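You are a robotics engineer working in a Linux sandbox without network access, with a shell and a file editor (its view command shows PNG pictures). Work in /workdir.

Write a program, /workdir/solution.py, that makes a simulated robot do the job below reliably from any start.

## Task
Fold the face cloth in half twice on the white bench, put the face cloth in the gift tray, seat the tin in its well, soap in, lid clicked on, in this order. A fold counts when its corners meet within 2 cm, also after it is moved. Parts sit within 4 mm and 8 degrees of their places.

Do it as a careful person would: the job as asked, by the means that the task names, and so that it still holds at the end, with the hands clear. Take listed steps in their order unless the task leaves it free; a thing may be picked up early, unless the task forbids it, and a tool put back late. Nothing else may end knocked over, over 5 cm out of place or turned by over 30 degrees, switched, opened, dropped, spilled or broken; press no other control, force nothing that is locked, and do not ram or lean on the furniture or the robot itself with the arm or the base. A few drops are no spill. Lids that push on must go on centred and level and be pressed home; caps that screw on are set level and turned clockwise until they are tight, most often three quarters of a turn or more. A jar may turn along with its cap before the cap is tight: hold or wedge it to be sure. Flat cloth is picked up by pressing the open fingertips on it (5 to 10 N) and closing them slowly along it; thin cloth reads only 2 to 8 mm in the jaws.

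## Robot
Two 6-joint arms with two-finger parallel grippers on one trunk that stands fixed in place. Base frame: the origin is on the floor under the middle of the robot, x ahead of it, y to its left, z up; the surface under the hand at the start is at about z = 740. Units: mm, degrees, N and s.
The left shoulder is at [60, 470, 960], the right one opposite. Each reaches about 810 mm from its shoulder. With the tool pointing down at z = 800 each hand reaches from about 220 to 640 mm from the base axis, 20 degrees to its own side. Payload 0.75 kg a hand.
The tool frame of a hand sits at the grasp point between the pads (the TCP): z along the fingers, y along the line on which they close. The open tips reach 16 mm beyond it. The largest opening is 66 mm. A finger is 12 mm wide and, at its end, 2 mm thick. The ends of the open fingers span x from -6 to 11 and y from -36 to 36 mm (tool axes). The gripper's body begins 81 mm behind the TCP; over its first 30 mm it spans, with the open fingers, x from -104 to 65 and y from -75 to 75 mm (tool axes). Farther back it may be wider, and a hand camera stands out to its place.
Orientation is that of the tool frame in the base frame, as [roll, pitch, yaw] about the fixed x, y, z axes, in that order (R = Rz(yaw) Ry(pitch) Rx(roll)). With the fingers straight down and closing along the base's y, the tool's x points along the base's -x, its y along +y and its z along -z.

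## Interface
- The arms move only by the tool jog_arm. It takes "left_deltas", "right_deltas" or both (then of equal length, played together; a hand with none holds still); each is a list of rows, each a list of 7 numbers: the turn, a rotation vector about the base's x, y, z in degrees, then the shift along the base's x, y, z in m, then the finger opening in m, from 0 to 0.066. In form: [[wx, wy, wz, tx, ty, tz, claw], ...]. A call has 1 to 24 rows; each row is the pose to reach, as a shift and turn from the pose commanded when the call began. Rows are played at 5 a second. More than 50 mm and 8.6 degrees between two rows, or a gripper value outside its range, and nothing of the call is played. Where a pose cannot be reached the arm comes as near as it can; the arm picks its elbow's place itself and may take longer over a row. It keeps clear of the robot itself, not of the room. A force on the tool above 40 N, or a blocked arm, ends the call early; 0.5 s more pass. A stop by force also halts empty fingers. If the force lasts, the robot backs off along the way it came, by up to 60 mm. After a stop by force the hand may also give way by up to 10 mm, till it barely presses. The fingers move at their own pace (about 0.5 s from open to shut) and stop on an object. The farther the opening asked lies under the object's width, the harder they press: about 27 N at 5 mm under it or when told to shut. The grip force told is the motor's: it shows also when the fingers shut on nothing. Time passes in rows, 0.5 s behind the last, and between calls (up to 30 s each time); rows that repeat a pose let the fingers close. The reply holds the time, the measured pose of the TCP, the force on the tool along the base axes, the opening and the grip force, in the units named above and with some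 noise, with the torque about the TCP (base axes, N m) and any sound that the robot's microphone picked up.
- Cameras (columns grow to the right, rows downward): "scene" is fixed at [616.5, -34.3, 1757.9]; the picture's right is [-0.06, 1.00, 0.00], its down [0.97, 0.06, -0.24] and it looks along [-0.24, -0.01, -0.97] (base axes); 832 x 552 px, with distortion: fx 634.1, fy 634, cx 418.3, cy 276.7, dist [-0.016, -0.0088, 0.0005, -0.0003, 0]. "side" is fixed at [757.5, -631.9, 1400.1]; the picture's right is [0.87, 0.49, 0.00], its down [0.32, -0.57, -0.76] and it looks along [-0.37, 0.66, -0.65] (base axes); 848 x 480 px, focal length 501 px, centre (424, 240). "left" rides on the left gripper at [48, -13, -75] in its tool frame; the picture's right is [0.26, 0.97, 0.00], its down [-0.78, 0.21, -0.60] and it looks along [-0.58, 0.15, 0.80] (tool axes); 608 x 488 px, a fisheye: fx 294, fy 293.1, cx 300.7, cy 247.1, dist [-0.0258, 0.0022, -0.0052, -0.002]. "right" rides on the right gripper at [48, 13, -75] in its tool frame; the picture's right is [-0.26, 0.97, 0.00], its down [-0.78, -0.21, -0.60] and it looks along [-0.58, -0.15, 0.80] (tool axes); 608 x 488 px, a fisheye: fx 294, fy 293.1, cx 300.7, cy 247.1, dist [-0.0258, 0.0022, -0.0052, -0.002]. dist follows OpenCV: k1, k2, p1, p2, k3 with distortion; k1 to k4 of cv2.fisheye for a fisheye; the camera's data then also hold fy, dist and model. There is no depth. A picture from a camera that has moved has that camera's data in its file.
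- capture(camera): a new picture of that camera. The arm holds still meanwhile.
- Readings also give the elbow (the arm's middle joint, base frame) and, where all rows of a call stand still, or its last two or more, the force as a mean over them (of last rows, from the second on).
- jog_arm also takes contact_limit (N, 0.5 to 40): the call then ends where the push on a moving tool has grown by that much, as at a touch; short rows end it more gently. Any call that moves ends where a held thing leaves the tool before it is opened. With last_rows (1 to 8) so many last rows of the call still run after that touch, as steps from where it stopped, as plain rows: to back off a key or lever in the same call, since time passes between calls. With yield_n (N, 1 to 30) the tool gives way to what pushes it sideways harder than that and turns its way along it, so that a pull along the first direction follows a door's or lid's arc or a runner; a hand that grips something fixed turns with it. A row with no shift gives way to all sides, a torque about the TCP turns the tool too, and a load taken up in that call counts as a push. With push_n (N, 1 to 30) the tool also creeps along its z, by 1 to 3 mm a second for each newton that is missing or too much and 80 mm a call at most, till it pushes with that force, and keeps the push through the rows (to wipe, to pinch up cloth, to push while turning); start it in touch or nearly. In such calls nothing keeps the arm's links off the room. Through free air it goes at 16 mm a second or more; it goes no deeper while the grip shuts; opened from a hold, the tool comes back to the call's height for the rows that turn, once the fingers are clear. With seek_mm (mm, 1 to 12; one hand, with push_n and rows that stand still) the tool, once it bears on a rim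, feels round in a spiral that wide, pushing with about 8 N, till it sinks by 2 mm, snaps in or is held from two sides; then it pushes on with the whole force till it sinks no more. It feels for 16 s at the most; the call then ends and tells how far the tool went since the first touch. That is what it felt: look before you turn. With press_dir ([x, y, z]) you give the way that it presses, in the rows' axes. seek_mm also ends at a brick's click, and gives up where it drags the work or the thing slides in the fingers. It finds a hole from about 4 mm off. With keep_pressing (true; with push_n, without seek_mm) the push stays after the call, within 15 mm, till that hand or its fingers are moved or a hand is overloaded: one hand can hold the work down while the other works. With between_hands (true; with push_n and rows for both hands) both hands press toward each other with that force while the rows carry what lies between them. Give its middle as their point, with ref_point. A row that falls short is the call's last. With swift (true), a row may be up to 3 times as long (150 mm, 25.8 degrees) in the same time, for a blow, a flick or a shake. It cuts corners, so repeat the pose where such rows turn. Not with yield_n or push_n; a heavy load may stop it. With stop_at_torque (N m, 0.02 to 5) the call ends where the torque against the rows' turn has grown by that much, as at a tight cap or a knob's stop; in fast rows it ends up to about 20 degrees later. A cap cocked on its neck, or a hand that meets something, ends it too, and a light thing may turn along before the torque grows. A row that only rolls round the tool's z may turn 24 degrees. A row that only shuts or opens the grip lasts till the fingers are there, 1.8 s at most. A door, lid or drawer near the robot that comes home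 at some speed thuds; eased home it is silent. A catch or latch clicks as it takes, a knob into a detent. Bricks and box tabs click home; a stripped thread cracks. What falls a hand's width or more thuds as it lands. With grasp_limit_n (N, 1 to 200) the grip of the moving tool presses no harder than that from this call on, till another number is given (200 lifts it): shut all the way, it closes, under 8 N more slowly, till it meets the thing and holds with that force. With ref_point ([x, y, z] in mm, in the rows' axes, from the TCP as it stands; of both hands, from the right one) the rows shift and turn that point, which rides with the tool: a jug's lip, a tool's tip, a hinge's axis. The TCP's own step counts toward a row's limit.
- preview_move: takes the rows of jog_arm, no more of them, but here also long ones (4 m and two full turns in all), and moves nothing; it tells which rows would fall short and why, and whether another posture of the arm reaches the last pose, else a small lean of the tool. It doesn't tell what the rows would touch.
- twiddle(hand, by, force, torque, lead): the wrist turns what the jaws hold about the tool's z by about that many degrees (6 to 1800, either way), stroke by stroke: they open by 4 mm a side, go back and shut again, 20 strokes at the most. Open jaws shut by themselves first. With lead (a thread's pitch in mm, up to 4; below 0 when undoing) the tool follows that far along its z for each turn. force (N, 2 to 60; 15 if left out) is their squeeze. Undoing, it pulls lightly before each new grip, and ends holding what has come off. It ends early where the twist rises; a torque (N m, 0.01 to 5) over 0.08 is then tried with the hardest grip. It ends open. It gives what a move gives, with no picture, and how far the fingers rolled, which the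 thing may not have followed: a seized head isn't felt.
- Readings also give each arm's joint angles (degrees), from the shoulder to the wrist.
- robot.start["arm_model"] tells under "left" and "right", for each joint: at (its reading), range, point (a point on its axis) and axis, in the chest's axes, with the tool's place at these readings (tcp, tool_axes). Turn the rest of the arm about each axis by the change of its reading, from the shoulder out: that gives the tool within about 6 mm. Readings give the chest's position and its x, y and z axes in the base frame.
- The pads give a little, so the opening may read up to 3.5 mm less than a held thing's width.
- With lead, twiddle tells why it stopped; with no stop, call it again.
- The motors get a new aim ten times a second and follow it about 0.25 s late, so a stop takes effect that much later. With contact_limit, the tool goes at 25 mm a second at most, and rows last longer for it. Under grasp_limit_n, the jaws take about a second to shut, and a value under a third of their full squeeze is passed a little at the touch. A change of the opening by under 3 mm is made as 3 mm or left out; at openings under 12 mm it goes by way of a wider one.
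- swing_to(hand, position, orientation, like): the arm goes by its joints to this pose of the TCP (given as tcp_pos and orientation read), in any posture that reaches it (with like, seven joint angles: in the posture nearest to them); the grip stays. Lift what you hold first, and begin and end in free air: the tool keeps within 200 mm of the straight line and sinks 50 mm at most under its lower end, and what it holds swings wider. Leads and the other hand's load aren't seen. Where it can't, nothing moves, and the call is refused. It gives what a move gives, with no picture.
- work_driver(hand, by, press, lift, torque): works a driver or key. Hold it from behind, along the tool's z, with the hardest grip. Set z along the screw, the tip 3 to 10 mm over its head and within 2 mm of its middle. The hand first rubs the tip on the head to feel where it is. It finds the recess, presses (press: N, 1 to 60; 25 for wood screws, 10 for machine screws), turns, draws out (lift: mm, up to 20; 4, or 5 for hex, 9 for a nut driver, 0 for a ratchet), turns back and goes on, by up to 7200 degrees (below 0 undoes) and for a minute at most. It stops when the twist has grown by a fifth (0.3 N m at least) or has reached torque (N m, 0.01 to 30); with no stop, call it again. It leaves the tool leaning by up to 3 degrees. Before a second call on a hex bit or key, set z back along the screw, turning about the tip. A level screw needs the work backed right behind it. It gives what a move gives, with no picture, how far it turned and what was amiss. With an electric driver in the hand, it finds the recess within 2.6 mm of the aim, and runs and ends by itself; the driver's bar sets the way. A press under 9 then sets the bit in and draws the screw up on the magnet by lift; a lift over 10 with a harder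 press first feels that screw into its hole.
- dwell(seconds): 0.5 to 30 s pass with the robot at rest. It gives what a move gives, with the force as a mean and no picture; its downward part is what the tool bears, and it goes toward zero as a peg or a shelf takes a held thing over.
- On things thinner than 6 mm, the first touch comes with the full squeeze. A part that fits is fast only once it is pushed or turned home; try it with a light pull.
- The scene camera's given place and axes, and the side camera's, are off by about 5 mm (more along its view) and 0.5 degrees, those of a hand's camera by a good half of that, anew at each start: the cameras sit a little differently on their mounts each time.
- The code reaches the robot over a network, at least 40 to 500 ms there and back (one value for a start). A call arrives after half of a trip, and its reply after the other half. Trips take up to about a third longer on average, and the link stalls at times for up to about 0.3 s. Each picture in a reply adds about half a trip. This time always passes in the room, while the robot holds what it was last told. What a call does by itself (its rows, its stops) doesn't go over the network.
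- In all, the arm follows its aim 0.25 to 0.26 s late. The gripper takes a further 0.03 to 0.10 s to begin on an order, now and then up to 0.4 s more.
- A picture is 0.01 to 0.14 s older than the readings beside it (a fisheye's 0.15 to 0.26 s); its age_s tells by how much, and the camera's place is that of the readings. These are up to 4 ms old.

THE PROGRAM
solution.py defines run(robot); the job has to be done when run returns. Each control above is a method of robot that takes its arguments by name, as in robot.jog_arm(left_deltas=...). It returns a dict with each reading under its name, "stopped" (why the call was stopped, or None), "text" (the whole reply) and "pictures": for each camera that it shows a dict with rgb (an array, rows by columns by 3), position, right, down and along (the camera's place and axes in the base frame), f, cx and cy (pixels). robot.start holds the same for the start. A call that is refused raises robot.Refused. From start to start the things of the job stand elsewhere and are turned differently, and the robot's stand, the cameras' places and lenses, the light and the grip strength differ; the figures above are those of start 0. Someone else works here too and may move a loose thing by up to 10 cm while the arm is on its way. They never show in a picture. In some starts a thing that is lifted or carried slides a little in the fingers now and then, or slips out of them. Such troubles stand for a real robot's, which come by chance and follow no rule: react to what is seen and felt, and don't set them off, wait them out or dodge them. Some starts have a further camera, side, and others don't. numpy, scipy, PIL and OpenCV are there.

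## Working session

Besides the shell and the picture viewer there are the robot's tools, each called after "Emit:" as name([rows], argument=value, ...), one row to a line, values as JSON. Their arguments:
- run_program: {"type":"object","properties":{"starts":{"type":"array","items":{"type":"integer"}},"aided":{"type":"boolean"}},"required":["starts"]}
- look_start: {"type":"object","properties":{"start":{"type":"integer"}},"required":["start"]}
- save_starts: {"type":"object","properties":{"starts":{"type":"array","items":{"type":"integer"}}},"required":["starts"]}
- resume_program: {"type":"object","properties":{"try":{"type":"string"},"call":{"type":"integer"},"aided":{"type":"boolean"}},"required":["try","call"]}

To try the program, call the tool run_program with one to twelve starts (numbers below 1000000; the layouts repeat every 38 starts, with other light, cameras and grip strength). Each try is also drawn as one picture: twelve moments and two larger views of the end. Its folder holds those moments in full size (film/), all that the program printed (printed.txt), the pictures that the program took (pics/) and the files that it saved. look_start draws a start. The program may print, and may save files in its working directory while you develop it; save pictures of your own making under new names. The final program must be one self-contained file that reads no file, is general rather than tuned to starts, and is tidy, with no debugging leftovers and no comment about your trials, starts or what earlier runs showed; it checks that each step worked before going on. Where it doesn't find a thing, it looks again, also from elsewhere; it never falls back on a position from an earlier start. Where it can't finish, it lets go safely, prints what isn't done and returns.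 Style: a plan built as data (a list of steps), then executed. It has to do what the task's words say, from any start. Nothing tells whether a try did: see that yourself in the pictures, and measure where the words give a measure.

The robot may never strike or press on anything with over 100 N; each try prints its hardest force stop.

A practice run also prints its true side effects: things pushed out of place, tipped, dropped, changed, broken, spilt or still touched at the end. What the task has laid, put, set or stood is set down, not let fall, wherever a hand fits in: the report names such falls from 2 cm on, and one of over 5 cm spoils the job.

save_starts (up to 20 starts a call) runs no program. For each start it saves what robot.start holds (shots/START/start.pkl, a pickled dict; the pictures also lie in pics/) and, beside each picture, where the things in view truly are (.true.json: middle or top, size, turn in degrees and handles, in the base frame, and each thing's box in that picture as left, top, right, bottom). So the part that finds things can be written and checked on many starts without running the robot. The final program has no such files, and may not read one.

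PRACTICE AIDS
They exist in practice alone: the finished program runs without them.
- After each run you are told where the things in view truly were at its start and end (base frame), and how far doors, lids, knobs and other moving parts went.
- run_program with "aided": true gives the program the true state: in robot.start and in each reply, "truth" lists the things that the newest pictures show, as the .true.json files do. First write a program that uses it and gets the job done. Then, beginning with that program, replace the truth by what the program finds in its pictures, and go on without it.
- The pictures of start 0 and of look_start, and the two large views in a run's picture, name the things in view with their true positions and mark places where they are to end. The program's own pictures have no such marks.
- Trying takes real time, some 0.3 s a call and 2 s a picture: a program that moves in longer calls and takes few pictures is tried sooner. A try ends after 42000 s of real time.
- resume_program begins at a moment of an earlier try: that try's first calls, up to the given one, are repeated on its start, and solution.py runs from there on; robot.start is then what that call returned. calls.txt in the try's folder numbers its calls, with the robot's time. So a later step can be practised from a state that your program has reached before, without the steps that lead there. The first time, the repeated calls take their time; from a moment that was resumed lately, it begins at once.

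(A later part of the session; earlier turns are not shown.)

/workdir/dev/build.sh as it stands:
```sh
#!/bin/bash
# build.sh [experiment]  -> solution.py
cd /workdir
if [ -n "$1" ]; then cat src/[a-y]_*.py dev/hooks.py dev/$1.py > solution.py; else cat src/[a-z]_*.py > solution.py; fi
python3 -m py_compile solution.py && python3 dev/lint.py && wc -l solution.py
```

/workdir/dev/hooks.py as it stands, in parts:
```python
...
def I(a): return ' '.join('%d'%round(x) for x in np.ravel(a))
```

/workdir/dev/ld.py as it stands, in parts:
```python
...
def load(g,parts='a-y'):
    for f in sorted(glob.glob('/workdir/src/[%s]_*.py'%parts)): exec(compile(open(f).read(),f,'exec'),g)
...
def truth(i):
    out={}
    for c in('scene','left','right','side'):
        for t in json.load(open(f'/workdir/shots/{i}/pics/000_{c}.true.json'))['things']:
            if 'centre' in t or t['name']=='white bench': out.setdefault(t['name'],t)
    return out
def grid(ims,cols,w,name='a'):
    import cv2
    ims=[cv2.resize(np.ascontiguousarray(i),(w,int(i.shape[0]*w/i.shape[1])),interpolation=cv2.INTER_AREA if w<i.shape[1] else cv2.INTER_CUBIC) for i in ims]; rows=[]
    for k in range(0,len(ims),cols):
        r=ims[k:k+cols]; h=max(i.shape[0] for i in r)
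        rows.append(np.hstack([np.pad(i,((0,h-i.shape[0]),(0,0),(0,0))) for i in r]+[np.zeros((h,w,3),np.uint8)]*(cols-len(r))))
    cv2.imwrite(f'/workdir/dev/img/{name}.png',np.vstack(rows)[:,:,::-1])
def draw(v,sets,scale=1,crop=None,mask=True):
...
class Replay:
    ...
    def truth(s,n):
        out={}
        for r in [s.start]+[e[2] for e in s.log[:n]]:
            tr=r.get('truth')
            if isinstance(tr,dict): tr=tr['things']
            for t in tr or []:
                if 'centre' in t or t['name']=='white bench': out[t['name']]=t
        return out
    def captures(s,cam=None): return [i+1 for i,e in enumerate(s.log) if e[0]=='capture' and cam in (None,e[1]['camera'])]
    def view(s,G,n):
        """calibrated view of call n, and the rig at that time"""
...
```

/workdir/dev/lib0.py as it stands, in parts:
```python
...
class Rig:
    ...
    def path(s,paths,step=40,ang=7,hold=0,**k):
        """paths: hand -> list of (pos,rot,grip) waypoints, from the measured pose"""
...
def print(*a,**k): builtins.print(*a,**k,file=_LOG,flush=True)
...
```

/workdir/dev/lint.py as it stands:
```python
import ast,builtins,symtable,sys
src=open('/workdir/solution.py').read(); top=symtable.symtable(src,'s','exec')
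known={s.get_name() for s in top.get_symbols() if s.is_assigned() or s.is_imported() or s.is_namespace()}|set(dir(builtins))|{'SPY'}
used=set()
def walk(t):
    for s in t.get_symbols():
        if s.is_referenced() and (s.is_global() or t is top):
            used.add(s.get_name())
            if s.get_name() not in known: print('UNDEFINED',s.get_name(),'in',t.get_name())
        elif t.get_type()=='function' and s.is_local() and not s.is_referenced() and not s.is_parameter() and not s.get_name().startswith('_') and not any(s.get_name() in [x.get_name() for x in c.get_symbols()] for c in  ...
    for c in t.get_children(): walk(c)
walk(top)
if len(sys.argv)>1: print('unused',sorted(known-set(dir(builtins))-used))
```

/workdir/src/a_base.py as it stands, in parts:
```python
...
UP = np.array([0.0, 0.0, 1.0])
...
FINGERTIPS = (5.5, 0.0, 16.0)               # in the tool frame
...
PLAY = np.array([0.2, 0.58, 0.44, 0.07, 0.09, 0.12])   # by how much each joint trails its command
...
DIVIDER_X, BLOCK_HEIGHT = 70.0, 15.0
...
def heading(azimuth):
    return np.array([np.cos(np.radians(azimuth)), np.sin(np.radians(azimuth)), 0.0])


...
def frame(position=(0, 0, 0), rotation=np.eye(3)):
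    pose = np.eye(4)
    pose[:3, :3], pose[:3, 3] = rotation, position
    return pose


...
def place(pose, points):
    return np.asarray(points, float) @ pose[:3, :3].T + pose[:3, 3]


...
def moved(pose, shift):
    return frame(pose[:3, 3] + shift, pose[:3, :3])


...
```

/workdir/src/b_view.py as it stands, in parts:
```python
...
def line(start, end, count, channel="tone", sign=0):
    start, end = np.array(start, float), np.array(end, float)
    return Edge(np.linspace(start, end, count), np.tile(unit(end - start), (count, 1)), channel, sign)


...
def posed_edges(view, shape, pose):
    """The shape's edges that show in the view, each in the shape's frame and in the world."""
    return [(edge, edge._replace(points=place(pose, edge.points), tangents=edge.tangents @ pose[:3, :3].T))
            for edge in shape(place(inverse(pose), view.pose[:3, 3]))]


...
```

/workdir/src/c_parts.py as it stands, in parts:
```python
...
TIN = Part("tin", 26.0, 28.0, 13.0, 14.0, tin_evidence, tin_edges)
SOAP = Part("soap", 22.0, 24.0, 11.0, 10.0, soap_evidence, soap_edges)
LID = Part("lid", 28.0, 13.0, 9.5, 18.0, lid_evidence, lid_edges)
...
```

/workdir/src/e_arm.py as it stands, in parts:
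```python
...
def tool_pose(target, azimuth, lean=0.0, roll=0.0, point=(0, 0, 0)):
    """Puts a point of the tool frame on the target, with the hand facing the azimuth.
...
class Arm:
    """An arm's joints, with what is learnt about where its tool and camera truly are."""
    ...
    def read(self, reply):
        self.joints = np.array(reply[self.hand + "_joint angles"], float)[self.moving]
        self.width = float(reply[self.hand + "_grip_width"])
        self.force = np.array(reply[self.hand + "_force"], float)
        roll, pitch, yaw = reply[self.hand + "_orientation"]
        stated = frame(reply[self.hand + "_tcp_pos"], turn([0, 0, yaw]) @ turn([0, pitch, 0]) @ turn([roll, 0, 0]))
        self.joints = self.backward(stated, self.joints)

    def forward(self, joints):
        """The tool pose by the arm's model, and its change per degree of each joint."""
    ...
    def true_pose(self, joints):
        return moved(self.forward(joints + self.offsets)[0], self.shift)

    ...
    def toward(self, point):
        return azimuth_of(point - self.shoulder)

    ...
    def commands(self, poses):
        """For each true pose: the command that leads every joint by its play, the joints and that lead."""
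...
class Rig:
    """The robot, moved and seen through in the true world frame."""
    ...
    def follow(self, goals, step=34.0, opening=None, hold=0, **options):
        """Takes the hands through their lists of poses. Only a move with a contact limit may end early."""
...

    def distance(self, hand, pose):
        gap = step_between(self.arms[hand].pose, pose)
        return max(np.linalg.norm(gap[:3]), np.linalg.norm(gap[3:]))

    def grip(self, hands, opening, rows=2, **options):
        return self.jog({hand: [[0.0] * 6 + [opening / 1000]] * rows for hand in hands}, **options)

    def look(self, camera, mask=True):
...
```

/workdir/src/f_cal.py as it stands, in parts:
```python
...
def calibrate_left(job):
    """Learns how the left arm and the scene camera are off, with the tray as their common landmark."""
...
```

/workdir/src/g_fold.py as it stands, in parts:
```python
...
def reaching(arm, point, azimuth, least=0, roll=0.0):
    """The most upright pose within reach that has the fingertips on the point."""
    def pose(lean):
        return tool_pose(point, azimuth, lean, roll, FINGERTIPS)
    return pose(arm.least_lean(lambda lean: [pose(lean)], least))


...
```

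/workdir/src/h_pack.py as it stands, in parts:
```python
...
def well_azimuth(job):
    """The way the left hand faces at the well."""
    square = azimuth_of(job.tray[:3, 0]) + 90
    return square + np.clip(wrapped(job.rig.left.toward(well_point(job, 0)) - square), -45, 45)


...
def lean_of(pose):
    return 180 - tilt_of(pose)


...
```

```bash
cd /workdir; cat > dev/t42.py <<'E'
import sys; sys.path.insert(0,'/workdir/dev')
from ld import *
import cv2
G={}; load(G); globals().update(G)
ims=[]
for s in(0,20,30,5):
    d=pickle.load(open('/workdir/runs/019_start%d/log.pkl'%s,'rb')); rec=d['extra']['rec']; a=Arm('left',d['start'])
    R=[r for r in rec if r[0]=='rand']; qc=np.array([r[1][-1] for r in R]); q=np.array([r[2] for r in R])
    for j in range(6):
        im=np.full((200,260,3),255,np.uint8); x=qc[:,j]-qc[0,j]; e=qc[:,j]-q[:,j]; e-=e.mean()
        P=np.c_[130+(q[:,j]-q[:,j].mean())*40,100-e*70].astype(int)
        for k in range(1,len(P)): cv2.line(im,tuple(map(int,P[k-1])),tuple(map(int,P[k])),(255,0,0) if abs(x[k]-x[k-1])<1e-9 else (0,0,0),1)
        cv2.rectangle(im,(0,0),(259,199),(0,0,0)); cv2.line(im,(5,100),(5,30),(0,160,0),2); cv2.putText(im,'J%d s%d'%(j+1,s),(10,14),0,.45,(0,0,200)); ims.append(im)
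    pos=lambda q:place(a.forward(q)[0],FINGERTIPS)
    for tag in('ilc','down','dither'):
        E=np.array([pos(r[2])-pos(r[1][-1]) for r in rec if r[0]==tag]); Q=np.array([r[2]-r[1][-1] for r in rec if r[0]==tag])
        if len(E)>2: print(s,tag,len(E),'mean',E.mean(0),'sd',E.std(0),'q sd',Q.std(0),'qmean',Q.mean(0))
grid(ims,6,260)
E
python3 dev/t42.py
```

```text
0 ilc 12 mean [ 4.23 -2.23  5.13] sd [0.55 0.53 1.02] q sd [0.09 0.18 0.31 0.27 0.31 0.22] qmean [-0.08  0.23 -1.2   0.1   0.21 -0.4 ]
0 down 4 mean [ 4.04 -2.38  5.57] sd [0.7  0.4  1.11] q sd [0.04 0.19 0.29 0.19 0.32 0.15] qmean [-0.02  0.01 -0.85 -0.03 -0.11 -0.26]
20 ilc 15 mean [ 3.32 -1.63  5.83] sd [1.06 0.65 1.6 ] q sd [0.04 0.18 0.36 0.15 0.33 0.2 ] qmean [-0.02  0.05 -0.92 -0.14  0.09 -0.13]
20 down 5 mean [ 3.4  -1.93  6.4 ] sd [0.58 0.65 0.93] q sd [0.01 0.04 0.13 0.17 0.25 0.13] qmean [ 0.05 -0.09 -0.7  -0.39 -0.17  0.12]
20 dither 12 mean [-0.79 -3.02 -5.68] sd [1.18 1.51 2.09] q sd [0.13 0.22 0.47 0.18 0.33 0.3 ] qmean [ 0.26  0.81 -0.52 -0.05 -0.01 -0.1 ]
30 ilc 15 mean [ 3.07 -1.24  5.13] sd [0.41 0.46 0.55] q sd [0.1  0.07 0.11 0.17 0.13 0.17] qmean [-0.04 -0.22 -0.57 -0.13  0.11 -0.16]
30 down 5 mean [ 3.03 -1.3   5.37] sd [0.24 0.62 0.46] q sd [0.04 0.1  0.15 0.14 0.12 0.1 ] qmean [-0.   -0.31 -0.48 -0.22  0.03  0.02]
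30 dither 12 mean [-0.56 -1.59 -2.83] sd [0.75 0.77 0.49] q sd [0.04 0.1  0.14 0.14 0.21 0.11] qmean [ 0.31  0.52 -0.34 -0.39  0.22  0.08]
5 ilc 15 mean [ 5.01 -1.91  3.45] sd [0.57 0.35 0.57] q sd [0.08 0.11 0.09 0.11 0.15 0.18] qmean [-0.28  0.15 -0.83  0.47  0.16 -1.19]
5 down 5 mean [ 4.75 -2.13  3.24] sd [0.5  0.4  0.57] q sd [0.07 0.08 0.2  0.1  0.19 0.16] qmean [-0.19  0.13 -0.82  0.4   0.16 -0.99]
5 dither 12 mean [ 1.62 -1.7  -0.42] sd [0.73 0.49 0.51] q sd [0.07 0.11 0.1  0.16 0.13 0.12] qmean [ 0.04  0.53 -0.51  0.2   0.19 -0.77]
```

View /workdir/dev/img/a.png

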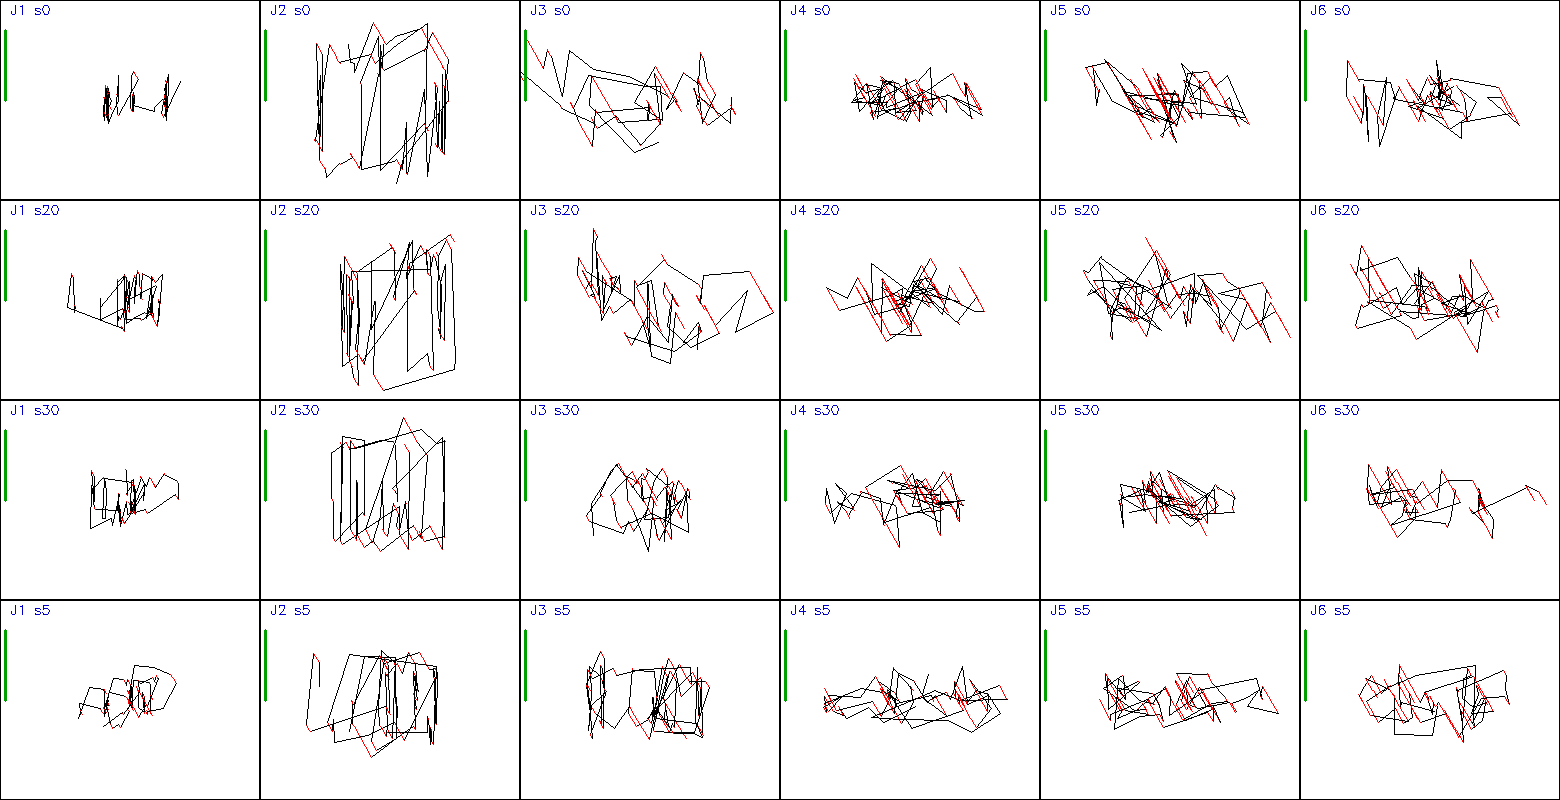

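```bash
cd /workdir; f(){ cut -c1-200 runs/018_start$1/out.txt | grep -v -e capture -e '^left_' -e '^right_' -e ^chest -e '^time' -e 'left joints' | sed 's/jog_arm //; s/, .press_dir.: \[0, 0, -1\]//; s/ q \[[^]]*\]//; s/true \[[^]]*\] tilt/tilt/' ; }; echo == 9; f 9 | sed -n '/gripped soap/,$p' | tail -22 | head -19; echo == 37; f 37 | sed -n '/gripped soap/,/!!/p' | tail -22;  echo == 0; f 0 | tail -27 | head -24
```

```text
== 9
## well [-1.2  0.7  1. ] sup 0.62 seen 0.37 | 0.72 0.53
miss [-0.7  1.  -1.2] [-0.8  1.  -1.3  0.4 -0.7 -0.4]
53 t 87.5  l n3 [516.8 200.9 807.5] F[ 3.6 -0.6  1.2] w42.6 
## held soap tilt 6 in tray [112.1  -2.   61. ] tips-top [  0.4  -0.3 -11.7] fit-true [0.7 0.5 0.2] tilt 0.7 sup 0.86 seen 0.76
## well [-1.4  1.   1. ] sup 0.62 seen 0.36 | 0.70 0.52
miss [-0.   0.4  1.9] [-0.   0.3  1.9  0.7  0.1  0.1]
55 t 89.6  l n4 [516.4 201.2 790.7] F[-2.5  2.7  7.5] w42.4 
56 t 90.7  l n2 [515.9 201.6 790.9] F[ 3.1 -1.2 -2.1] w42.4 
57 t 91.9  l n2 [515.9 201.7 791. ] F[ 4.9 -4.  -3.3] w42.6 
## pushed soap tilt 5 in tray [111.1  -3.1  45. ] tips-top [  0.8  -0.5 -12.3] fit-true [ 1.2  0.3 -0.4] tilt 0.5 sup 1.00 seen 1.00
58 t 98.0  l n3 [515.6 201.4 792.4] F[ 4.6 -3.  -1.4] w44.0 
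## opened soap tilt 2 in tray [113.1  -3.   33. ] tips-top [0.5 1.1 1.1] nofit
59 t 99.3  l n3 [516.  201.8 807.5] F[ 0.8 -0.8 -5.5] w44.2 
60 t 100.7  l n3 [518.7 201.  834.9] F[-0.2 -1.1 -5.1] w44.2 
## seated soap tilt 3 in tray [115.   0.  75.] tips-top [-0.3  2.   1.7] nofit
62 t 104.1  l n10 [350.9 479.7 984. ] F[ 5.8 -1.  -0.5] w44.2 
spots {'tin': [array([326., 192., 771.]), array([248., 590., 771.]), array([382., 474., 771.]), array([290., 414., 771.])], 'soap': [array([300., 538., 767.]), array([292., 548., 767.]), array([440., 
!! the lid was not found
64 t 105.8  l n2 [350.7 479.7 983.9] F[ 5.4 -0.8  0.2] w44.3 
== 37
## gripped soap tilt 0 in tray [  22.5 -191.7   30. ] tips-top [ -1.5  -0.3 -14.3] fit-true [-1.   2.  -2.2] tilt 4.4 sup 1.00 seen 1.00
51 t 106.3  l n4 [361.  151.8 807.3] F[ 6.6 -4.1 -3.5] w42.8 
52 t 110.9  l n18 [553.1  31.1 817.3] F[-11.8   9.8   0.4] w42.8 
## held soap tilt 3 in tray [114.8   9.1  76. ] tips-top [  0.2  -1.5 -14.3] fit-true [-0.7 -0.4 -1.4] tilt 3.7 sup 0.86 seen 0.76
## well [ 2.2 -1.1 -2.8] sup 0.54 seen 0.42 | 0.35 0.63
miss [ -5.9   3.7 -15.4] [ -5.9   4.  -15.4  -3.7   0.3  -0. ]
54 t 113.4  l n4 [545.2  34.9 788.6] F[10.2 -9.6 -3. ] w42.8 
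## held soap tilt 4 in tray [112.7   0.7  47. ] tips-top [  0.4  -1.4 -13.8] fit-true [ 2.6 -1.1 -1.8] tilt 3.7 sup 0.31 seen 0.84
!! the soap has slipped
== 0
## well [1.5 0.5 0.9] sup 0.70 seen 0.27 | 0.34 0.29
miss [-2.3 -1.9 -3.7] [-2.2 -1.9 -3.7 -0.2  0.3 -0.1]
105 t 153.6  l n3 [562.7  90.9 801.9] F[ 2.4 -0.2  2.6] w56.4 
106 t 154.9  l n3 [562.1  90.3 795.3] F[ 1.2 -0.3  3.3] w56.4 
107 t 159.2 {'push_n': 10, 'seek_mm': 4} l n6 [564.1  89.4 788. ] F[-2.9  2.7  1.4] w56.9 stopped in row 6 (left hand): it sank and bears again, or is held from two si
the left tool went since the first touch: [0.9, 0.0, -7.0]
stopped in row 6 (left hand): it sank and bears again, or is held from two sides; the commanded pose is now the measured one
## pushed lid tilt 17 in tray [111.9   5.8  42.5] tips-top [ -0.6  -1.  -12.4] fit-true [-0.3 -0.7 -2.6] tilt 1.7 sup 1.00 seen 1.00
108 t 161.1 {'push_n': 1} l n6 [566.   88.5 788.7] F[-1.2  0.8  2.5] w56.9 
109 t 162.8  l n3 [566.7  87.9 788.4] F[ 1.9 -1.6  2.4] w62.9 
## opened lid tilt 17 in tray [112.7   7.9  42.5] tips-top [  0.3  -1.5 -12.1] nofit
110 t 164.1  l n3 [566.2  87.3 800.2] F[-0.4 -1.  -4.3] w62.9 
111 t 165.4  l n3 [563.5  90.2 839.7] F[11.4 -7.9 -2. ] w65.8 
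## seated lid tilt 17 in tray [112.7   7.9  42.5] tips-top [-3.2  1.3 38.9] fit-true [ 0.5 -0.5  0.5] tilt 17.5 sup 0.95 seen 1.00
113 t 167.2  l n2 [560.4  92.  813.9] F[ 1.7 -1.4  1.9] w38.2 
114 t 168.5  l n2 [559.9  90.7 807.9] F[-0.8  1.8  1.8] w0.3 
115 t 169.8  l n3 [562.6  88.9 805.4] F[-8.6  8.1  7.4] w0.3 
116 t 173.5 {'push_n': 28} l n15 [580.   79.4 799.2] F[-11.1   9.9  28.5] w0.0 
## pressed lid tilt 19 in tray [113.7   8.9  42.5] tips-top [14.6 -9.8 -1.8] nofit
117 t 175.8 {'push_n': 1} l n8 [571.9  85.  800. ] F[ 8.8 -5.5  6.6] w0.3 
118 t 178.0  l n3 [574.2  87.2 801.2] F[0.5 0.4 0.4] w63.4 
## opened lid tilt 14 in tray [114.3   2.   41.5] tips-top [19.9 -4.6  1.4] nofit
119 t 179.3  l n3 [563.2  90.4 804.3] F[ 7.7 -5.6 -3.7] w63.4 
120 t 180.6  l n3 [557.9  89.2 841. ] F[10.9 -6.9 -2.7] w63.4 
```

```bash
cd /workdir; python3 - <<'E'
import pickle,numpy as np
for s in (0,20,37):
    d=pickle.load(open('runs/018_start%d/log.pkl'%s,'rb')); L=d['log']
    for i,(n,k,r) in enumerate(L):
        if k.get('push_n')==28:
            for j in (i-1,i,i+1):
                r=L[j][2]; print(s,j+1,r['left_tcp_pos'],r['left_orientation'],r['left_joint angles'],r['left_force'],r['left_ft_torque'],r.get('left_mean force'))
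            print(L[i][2]['text'][-300:].replace('\n',' / '))
print(L[i][2].keys())
E
ls runs/018_start20/pics | tail -12
```

```text
0 115 [562.6, 88.9, 805.4] [179.1, 23.5, 142.2] [37.4, 51.7, 0.0, 59.9, -1.1, 44.9, 0.4] [-8.6, 8.1, 7.4] [0.01, 0.05, -0.01] None
0 116 [580.0, 79.4, 799.2] [178.8, 28.7, 142.1] [37.2, 53.8, 0.0, 58.7, -1.4, 38.9, 0.4] [-11.1, 9.9, 28.5] [0.2, 0.24, -0.08] [-9.25, 8.13, 21.82]
0 117 [571.9, 85.0, 800.0] [179.0, 25.6, 142.3] [37.2, 53.2, 0.0, 58.8, -1.2, 42.5, 0.4] [8.8, -5.5, 6.6] [-0.16, -0.19, -0.02] [5.26, -3.24, 12.74]
: 66.0 / right_finger_force: 0.1 / right_joint angles: [-3.5, -11.7, 0.0, 120.1, 1.4, 73.1, -3.7] / right_elbow: [58.1, -470.0, 1266.0] / left joints allow a turn about the tool's z of: [170.0, -170.0] / chest position: [-0.4, -0.0, 960.0] / chest axes: [[1.0, 0.0, 0.0006], [0.0, 1.0, 0.0], [-0.0006, 0.0, 1.0]]
20 107 [607.7, 96.0, 800.1] [-174.3, 30.3, 156.5] [34.2, 55.6, 0.0, 55.6, 0.4, 38.0, 9.0] [-5.2, 2.9, 6.7] [0.11, 0.03, 0.02] None
20 108 [624.6, 84.4, 776.9] [-173.1, 35.6, 157.1] [34.3, 60.4, 0.0, 52.8, 0.4, 30.7, 8.8] [-6.7, 3.7, 25.0] [0.42, 0.37, -0.02] [-3.73, 1.63, 17.56]
20 109 [616.0, 91.1, 776.5] [-173.8, 32.6, 156.8] [34.2, 59.2, 0.0, 54.2, 0.4, 33.5, 8.9] [11.5, -8.1, 6.5] [-0.06, -0.18, -0.02] [7.86, -6.43, 11.81]
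 / right_finger_force: 0.0 / right_joint angles: [-3.0, -12.6, 0.0, 120.0, 1.1, 72.6, -3.2] / right_elbow: [52.1, -469.7, 1265.9] / left joints allow a turn about the tool's z of: [180.0, -160.0] / chest position: [-0.4, 0.0, 959.9] / chest axes: [[1.0, 0.0, 0.0004], [0.0, 1.0, 0.0001], [-0.0004, -0.0001, 1.0]]
37 97 [543.0, 39.3, 794.1] [175.9, 24.5, 132.7] [42.3, 55.9, 0.0, 54.2, -2.9, 45.2, -2.5] [-1.6, 0.6, 3.2] [0.1, 0.11, -0.04] None
37 98 [554.5, 26.2, 785.9] [175.3, 29.3, 132.2] [42.5, 58.2, 0.0, 53.0, -3.3, 39.4, -2.1] [-12.0, 10.6, 26.6] [0.04, 0.17, -0.01] [-8.74, 8.87, 19.74]
37 99 [548.5, 32.1, 787.1] [175.6, 26.8, 132.4] [42.6, 57.4, 0.0, 53.4, -3.2, 42.2, -2.1] [8.5, -7.8, 6.5] [-0.17, -0.08, 0.03] [4.92, -3.94, 12.02]
 / right_finger_force: 0.1 / right_joint angles: [-2.9, -13.0, 0.0, 120.4, 1.2, 72.4, -3.0] / right_elbow: [51.0, -469.9, 1266.1] / left joints allow a turn about the tool's z of: [170.0, -170.0] / chest position: [-0.6, 0.1, 960.0] / chest axes: [[1.0, 0.0, 0.0007], [0.0, 1.0, -0.0002], [-0.0007, 0.0002, 1.0]]
dict_keys(['stopped', 'text', 'taken', 'truth', 'pictures'])
107_left.json
107_left.png
110_left.json
110_left.png
112_left.json
112_left.png
122_left.json
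122_left.png
134_left.json
134_left.png
136_scene.json
136_scene.png
```

```bash
cd /workdir
python3 - <<'E'
p='/workdir/src/e_arm.py'; s=open(p).read()
s=s.replace('''    def distance(self, hand, pose):''','''    def settle(self, hand, pose, within=1.0, tries=4):
        """Comes down onto the pose with every joint running the same way each time, so that its play does not matter."""
        arm = self.arms[hand]
        above, goal = (entry[1] for entry in arm.commands([moved(pose, UP * 12), pose]))
        way = np.where(goal > above - 0.05, 1, -1)
        run_up = way * np.maximum(np.abs(goal - above), 2.8 * PLAY + 0.5)
        for _ in range(tries):
            self.follow({hand: [arm.true_pose(goal - run_up * share) for share in (1, 1, 0.7, 0.45, 0.25, 0.1, 0)]}, hold=2)
            arm.lead = way * PLAY
            miss = arm.tips - place(pose, FINGERTIPS)
            if np.linalg.norm(miss * [1, 1, 0.6]) < within:
                break

    def distance(self, hand, pose):''')
open(p,'w').write(s)
E
cat > dev/x10.py <<'E'
def probe(*a): pass
def experiment(job):
    rig=job.rig; arm=rig.left; calibrate_left(job); rec=SPY.extra['rec']=[]
    def tray(): rig.look('left'); return np.array(SPY.truth['gift tray']['centre'])
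    for lane,force,tilts in((-60,28,(0,20,35,50)),(55,28,(10,28,42)),(-60,10,(0,20,35,50))):
        for tilt in tilts:
            spot=place(job.tray,(108,lane,BLOCK_HEIGHT+4)); az=well_azimuth(job)
            pose=reaching(arm,spot+UP*30,az,20); pose=tool_pose(spot,az,lean_of(pose)+2,point=FINGERTIPS)
            rig.follow({'left':[moved(pose,UP*40)]},opening=0); rig.settle('left',pose); n0=len(SPY.log)
            out=heading(arm.toward(spot)); t0=tray(); p0=arm.tips; l0=lean_of(arm.pose)
            rig.follow({'left':[moved(arm.pose,-UP*4)]},step=2); p1=arm.tips
            d=-UP*np.cos(np.radians(tilt))-out*np.sin(np.radians(tilt))
            r=rig.grip(['left'],0,15,push_n=force,press_dir=[*map(float,d)]); p2=arm.tips; l2=lean_of(arm.pose); F=arm.force; t1=tray()
            rig.grip(['left'],0,8,push_n=1,press_dir=[*map(float,d)]); p3=arm.tips
            rig.follow({'left':[moved(arm.pose,UP*30)]},step=10)
            f=lambda v:'%5.1f %4.1f %5.1f'%(v@out,v@np.cross(UP,out),v[2])
            print('r%d l%d N%d t%2d'%(np.linalg.norm((spot-arm.shoulder)[:2]),l0,force,tilt),'miss',f(p0-spot),'|dn',f(p1-p0),'|push',f(p2-p1),'dl%4.1f'%(l2-l0),'|F',f(F),'|back',f(p3-p1),'tray',I((t1-t0)[:2]),(r['stopped'] or '')[:20])
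E
dev/build.sh x10
```

```text
1342 solution.py
```

Emit:
run_program(starts=[8,13,14], aided=true)

```text
start 8: the program ran to its end; ended at 207 s after 115 calls; force stops 0; side effects: none; picture: runs/020_start8/film.png
truly, at the start (base frame, mm): face cloth middle [515.0, -216.0, 743.0], its own corners [[352.0, -65.0, 743.0], [365.0, -367.0, 743.0], [668.0, -361.0, 743.0], [656.0, -59.0, 743.0]], 100% lying open; white bench top [680.0, 190.0, 740.0], turned -90.0 degrees; gift tray top [564.0, 229.0, 745.0], turned -83.0 degrees; gift tray middle [569.0, 191.0, 754.0], turned -83.0 degrees; soap tin middle [286.0, 289.0, 756.0], turned -81.0 degrees; round soap middle [351.0, 195.0, 758.0], turned 90.0 degrees; soap tin lid middle [317.0, 109.0, 752.0], turned -119.0 degrees; tin board middle [351.0, 195.0, 743.0], turned -90.0 degrees
truly, at the end (base frame, mm): face cloth middle [515.0, -216.0, 743.0], its own corners [[352.0, -65.0, 743.0], [365.0, -367.0, 743.0], [668.0, -361.0, 743.0], [656.0, -59.0, 743.0]], 100% lying open; white bench top [680.0, 190.0, 740.0], turned -90.0 degrees; gift tray top [551.0, 239.0, 745.0], turned -86.0 degrees; gift tray middle [553.0, 201.0, 754.0], turned -86.0 degrees; soap tin middle [286.0, 289.0, 756.0], turned -81.0 degrees; round soap middle [351.0, 195.0, 758.0], turned 90.0 degrees; soap tin lid middle [317.0, 109.0, 752.0], turned -119.0 degrees; tin board middle [351.0, 195.0, 743.0], turned -90.0 degrees
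r607 l21 N28 t 0 miss  -0.1  0.3  -0.7 |dn   0.5 -0.6  -0.5 |push  18.3  0.1   0.1 dl 4.4 |F -18.2  0.7  31.0 |back   9.2  0.1   0.1 tray 3 -2 
r607 l21 N28 t20 miss  -0.1 -0.7  -0.3 |dn   0.3 -0.3  -0.7 |push   7.8  0.1  -0.2 dl 5.1 |F  -5.3  1.1  31.4 |back   2.4 -0.9   0.1 tray 0 0 
r607 l21 N28 t35 miss   0.2 -0.7  -0.2 |dn   0.3  0.1  -0.8 |push   0.1  0.1   0.1 dl 8.2 |F   7.7  0.9  33.3 |back   0.2 -0.1   0.1 tray 0 0 
r607 l21 N28 t50 miss  -0.1  0.2  -0.7 |dn  -0.1 -0.2  -0.4 |push -16.0 -0.2   0.5 dl 8.8 |F  22.4  0.2  23.9 |back -17.6 -0.2  -0.1 tray -1 1 
r691 l33 N28 t10 miss   0.2 -0.1   0.4 |dn   1.4 -0.2  -0.6 |push  18.5  0.1   0.2 dl 7.4 |F  -5.9 -0.3  28.2 |back   9.4 -0.3   0.4 tray 2 -1 
r691 l34 N28 t28 miss   1.0 -3.1   0.3 |dn   0.6  0.0  -0.4 |push   2.1 -0.0   0.0 dl 8.8 |F   7.4 -0.1  29.6 |back   1.3 -0.3   0.3 tray 0 0 
r691 l34 N28 t42 miss   0.5 -0.2   1.1 |dn   0.7 -0.1  -1.0 |push -15.3 -0.1   0.2 dl 8.9 |F  20.7  0.4  19.5 |back -14.2 -0.8  -0.0 tray -1 0 
r607 l21 N10 t 0 miss   0.5 -0.2  -0.6 |dn   0.4 -0.4  -0.4 |push   2.6 -0.0   0.1 dl 0.9 |F -11.9 -0.7  12.9 |back   2.0  0.0   0.0 tray 0 -1 
r607 l22 N10 t20 miss   0.6 -0.3   0.5 |dn   0.5 -0.2  -1.3 |push   2.3  0.1  -0.3 dl 1.4 |F   0.7  0.2  12.3 |back   0.0  0.0  -0.2 tray 1 0 
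r607 l22 N10 t35 miss   0.9 -0.4   0.4 |dn  -0.1 -0.2  -1.4 |push   0.6  0.1  -0.1 dl 2.7 |F   4.7  0.2  13.2 |back  -0.3 -0.0   0.0 tray 0 0 
r607 l22 N10 t50 miss  -0.7 -0.4   0.4 |dn   0.5  0.1  -1.7 |push  -4.9 -0.3   0.3 dl 3.4 |F  11.8  0.8   9.9 |back  -5.8 -0.4  -0.0 tray 0 0

start 13: the program ran to its end; ended at 260 s after 126 calls; force stops 1, the hardest at 46 N; side effects: none; picture: runs/020_start13/film.png
truly, at the start (base frame, mm): face cloth middle [450.0, -85.0, 743.0], its own corners [[250.0, 11.0, 743.0], [351.0, -273.0, 743.0], [639.0, -177.0, 743.0], [538.0, 107.0, 743.0]], 100% lying open; white bench top [630.0, 290.0, 740.0], turned -90.0 degrees; gift tray top [538.0, 345.0, 745.0], turned -96.0 degrees; gift tray middle [534.0, 308.0, 754.0], turned -96.0 degrees; soap tin middle [283.0, 389.0, 760.0], turned 67.0 degrees; round soap middle [313.0, 313.0, 758.0], turned 89.0 degrees; soap tin lid middle [292.0, 196.0, 752.0], turned 141.0 degrees; tin board middle [313.0, 313.0, 743.0], turned -91.0 degrees; folded yellow t-shirt middle [453.0, 656.0, 775.0], turned -89.0 degrees
truly, at the end (base frame, mm): face cloth middle [450.0, -85.0, 743.0], its own corners [[250.0, 11.0, 743.0], [351.0, -273.0, 743.0], [639.0, -177.0, 743.0], [538.0, 107.0, 743.0]], 100% lying open; white bench top [630.0, 290.0, 740.0], turned -90.0 degrees; gift tray top [535.0, 350.0, 745.0], turned -98.0 degrees; gift tray middle [529.0, 313.0, 754.0], turned -98.0 degrees; soap tin middle [283.0, 389.0, 760.0], turned 67.0 degrees; round soap middle [313.0, 313.0, 758.0], turned 89.0 degrees; soap tin lid middle [292.0, 196.0, 752.0], turned 141.0 degrees; tin board middle [313.0, 313.0, 743.0], turned -91.0 degrees; folded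 yellow t-shirt middle [453.0, 656.0, 775.0], turned -89.0 degrees
r481 l22 N28 t 0 miss   0.1 -0.8  -0.4 |dn   0.9 -0.1   0.5 |push  12.7  0.1  -0.1 dl 3.2 |F -16.8  1.6  32.4 |back   5.8 -0.4   0.1 tray 1 -1 
r481 l21 N28 t20 miss  -0.1 -0.6  -0.7 |dn   1.0 -0.5   0.8 |push   9.2 -0.3  -0.1 dl 4.6 |F -10.7  0.2  37.5 |back  11.9 -1.0   0.3 tray 0 -1 
r481 l21 N28 t35 miss  -0.8 -0.4  -0.3 |dn   0.8  0.1   0.6 |push   3.0  0.0   0.4 dl 4.6 |F   1.5  0.1   0.3 |back   4.0  0.4   0.1 tray 0 0 stopped in row 12 (l
r481 l21 N28 t50 miss   0.2  0.8  -0.3 |dn   1.1 -0.2   0.3 |push   0.6  0.1   0.5 dl 9.8 |F  18.1 -1.8  29.7 |back  -3.2 -0.3   0.3 tray 0 0 
r586 l21 N28 t10 miss  -1.7 -0.3  -0.3 |dn   0.9  0.1   0.4 |push  16.1 -0.0  -0.2 dl 5.3 |F  -8.5  0.3  30.6 |back   5.8 -0.5   0.1 tray 1 0 
r586 l22 N28 t28 miss   2.7  0.6  -0.3 |dn   0.0 -0.3   0.5 |push   4.6 -0.1  -0.3 dl 5.4 |F  -3.6  0.7  32.7 |back   2.6 -0.5   0.2 tray 1 0 
r586 l22 N28 t42 miss   1.1  0.5  -0.3 |dn   0.2 -0.2   0.2 |push  -0.3  0.4   0.6 dl 9.3 |F  21.1 -0.2  27.0 |back  -4.0 -0.2   0.2 tray 0 0 
r481 l22 N10 t 0 miss   1.3  0.1  -0.1 |dn   0.4 -0.0   0.3 |push   1.6 -0.1  -0.2 dl 0.7 |F  -4.5  1.2  10.5 |back   0.5 -0.6   0.2 tray 0 0 
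r481 l22 N10 t20 miss   0.5  0.7  -0.1 |dn  -0.2 -0.0   0.5 |push   2.6 -0.2  -0.2 dl 0.8 |F  -3.7  0.3  11.6 |back   1.0 -0.2  -0.2 tray 0 0 
r481 l22 N10 t35 miss   1.2  0.7  -0.4 |dn   1.0  0.0   0.5 |push   1.0 -0.3  -0.1 dl 1.0 |F  -1.6  1.2  14.2 |back   0.0 -0.5  -0.0 tray 0 0 
r481 l22 N10 t50 miss  -0.3 -0.9   0.0 |dn   1.1  0.2   0.1 |push   1.7 -0.2   0.2 dl 2.7 |F   3.8  1.1  14.6 |back   1.7 -0.2   0.1 tray 1 0

start 14: the program ran to its end; ended at 224 s after 116 calls; force stops 0; side effects: none; picture: runs/020_start14/film.png
truly, at the start (base frame, mm): face cloth middle [570.0, -78.0, 743.0], its own corners [[424.0, 89.0, 743.0], [404.0, -212.0, 743.0], [707.0, -238.0, 743.0], [727.0, 63.0, 743.0]], 100% lying open; white bench top [730.0, 290.0, 740.0], turned -90.0 degrees; gift tray top [619.0, 330.0, 745.0], turned -83.0 degrees; gift tray middle [623.0, 292.0, 754.0], turned -83.0 degrees; soap tin middle [375.0, 446.0, 759.0], turned -20.0 degrees; round soap middle [416.0, 305.0, 758.0], turned 90.0 degrees; soap tin lid middle [383.0, 217.0, 752.0], turned -54.0 degrees; tin board middle [416.0, 305.0, 743.0], turned -90.0 degrees; folded yellow t-shirt middle [554.0, 656.0, 775.0], turned -89.0 degrees; folded yellow t-shirt middle [571.0, 661.0, 755.0], turned -91.0 degrees; shirt board middle [560.0, 660.0, 743.0], turned -90.0 degrees
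truly, at the end (base frame, mm): face cloth middle [570.0, -78.0, 743.0], its own corners [[424.0, 89.0, 743.0], [404.0, -212.0, 743.0], [707.0, -238.0, 743.0], [727.0, 63.0, 743.0]], 100% lying open; white bench top [730.0, 290.0, 740.0], turned -90.0 degrees; gift tray top [608.0, 335.0, 745.0], turned -86.0 degrees; gift tray middle [611.0, 298.0, 754.0], turned -86.0 degrees; soap tin middle [375.0, 446.0, 759.0], turned -20.0 degrees; round soap middle [416.0, 305.0, 758.0], turned 90.0 degrees; soap tin lid middle [383.0, 217.0, 752.0], turned -54.0 degrees; tin board middle [416.0, 305.0, 743.0], turned -90.0 degrees
r589 l21 N28 t 0 miss  -0.9 -0.4  -0.0 |dn   1.0  0.4   0.2 |push  17.0 -1.1  -0.4 dl 4.3 |F -15.8  0.8  30.0 |back   7.9 -0.9   0.1 tray 1 0 
r589 l21 N28 t20 miss  -1.1  0.4   0.1 |dn   0.7  0.1   0.1 |push  10.0 -0.8  -0.4 dl 5.1 |F  -3.9  1.1  32.6 |back   3.1 -0.6  -0.1 tray 0 -1 
r589 l21 N28 t35 miss  -0.4  0.2  -0.1 |dn   0.3 -0.0   0.2 |push   1.9  0.2  -0.3 dl 7.7 |F   5.8  1.3  36.6 |back   1.3  0.0   0.2 tray 0 0 
r589 l22 N28 t50 miss   0.2 -0.5   0.2 |dn   0.8 -0.0  -0.2 |push -15.3 -1.4   0.2 dl 9.1 |F  21.9  1.5  25.5 |back -17.6 -1.5  -0.4 tray -1 0 
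r686 l32 N28 t10 miss  -0.0  1.1   0.6 |dn   2.1 -0.5   0.2 |push  17.6 -1.0  -0.4 dl 7.1 |F  -3.2  0.8  28.1 |back   7.0 -1.6   0.1 tray 2 -2 
r686 l32 N28 t28 miss   0.0  0.1   1.0 |dn   1.3 -0.4  -0.1 |push   2.7  0.0  -0.3 dl 9.4 |F  13.4 -0.1  27.4 |back   0.8 -0.0  -0.3 tray 0 0 
r686 l31 N28 t42 miss   0.1 -0.5   0.6 |dn   1.9 -0.2   0.2 |push -15.4 -1.5   0.0 dl 8.9 |F  20.4  0.8  20.8 |back -14.2 -1.8  -0.3 tray 0 0 
r589 l22 N10 t 0 miss   0.4 -0.1   0.8 |dn   0.7 -0.4  -0.7 |push   2.5 -0.1   0.0 dl 0.8 |F  -6.2 -0.2  11.6 |back   1.6 -0.1   0.0 tray 0 0 
r589 l21 N10 t20 miss  -0.8 -0.2  -0.5 |dn   0.8 -0.3   0.5 |push   2.9 -0.0   0.0 dl 1.3 |F  -0.1  1.0  12.3 |back   0.2 -0.1  -0.1 tray 1 0 
r589 l21 N10 t35 miss  -0.1 -0.1  -0.2 |dn   0.6  0.0   0.4 |push   2.2 -0.3  -0.2 dl 2.2 |F   4.2  1.2  13.8 |back   1.5 -0.3  -0.1 tray 0 -1 
r589 l22 N10 t50 miss   0.4 -0.0  -0.0 |dn   0.8 -0.1   0.2 |push  -4.7 -0.7  -0.0 dl 3.4 |F  11.4  0.6  11.0 |back  -5.7 -0.7  -0.2 tray 0 0
```

```bash
cd /workdir
cat > dev/t43.py <<'E'
import sys; sys.path.insert(0,'/workdir/dev')
from ld import *
G={}; load(G); globals().update(G)
ims=[]
PARTS={'tin':TIN,'soap':SOAP,'lid':LID}
for spec in sys.argv[1:]:
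    run,tag,name,k=spec.split(':'); R=Replay(run); P=R.d['extra']['probe']
    idx=[i for i,p in enumerate(P) if p[0]==tag and p[4][0]==name][int(k)]; p=P[idx]; v,rig=R.view(G,max(c for c in R.captures('left') if c<=p[1])); sets=[]; c=rig.left.tips
    if p[4][1]: pose=p[4][1][0]; sets.append((np.vstack([e.points for _,e in posed_edges(v,PARTS[name].edges,pose)]),(255,0,0))); c=pose[:3,3]-UP*15
    if idx+1<len(P) and P[idx+1][0]=='well':
        T=P[idx+1][4][0][0]; sets.append((np.vstack([e.points for _,e in posed_edges(v,tray_edges,T)]),(0,255,0)))
        if name!='tin': sets.append((np.vstack([e.points for _,e in posed_edges(v,tin_edges,T@frame((112,0,33)))]),(0,255,255)))
    ims.append(draw(v,sets,2,(c,160),mask=False))
grid(ims,3,600)
E
python3 dev/t43.py 018_start0:held:tin:0 018_start0:held:soap:0 018_start37:held:soap:0 018_start0:held:lid:0 018_start0:seated:soap:0 018_start0:seated:lid:0
```

```text
(no output)
```

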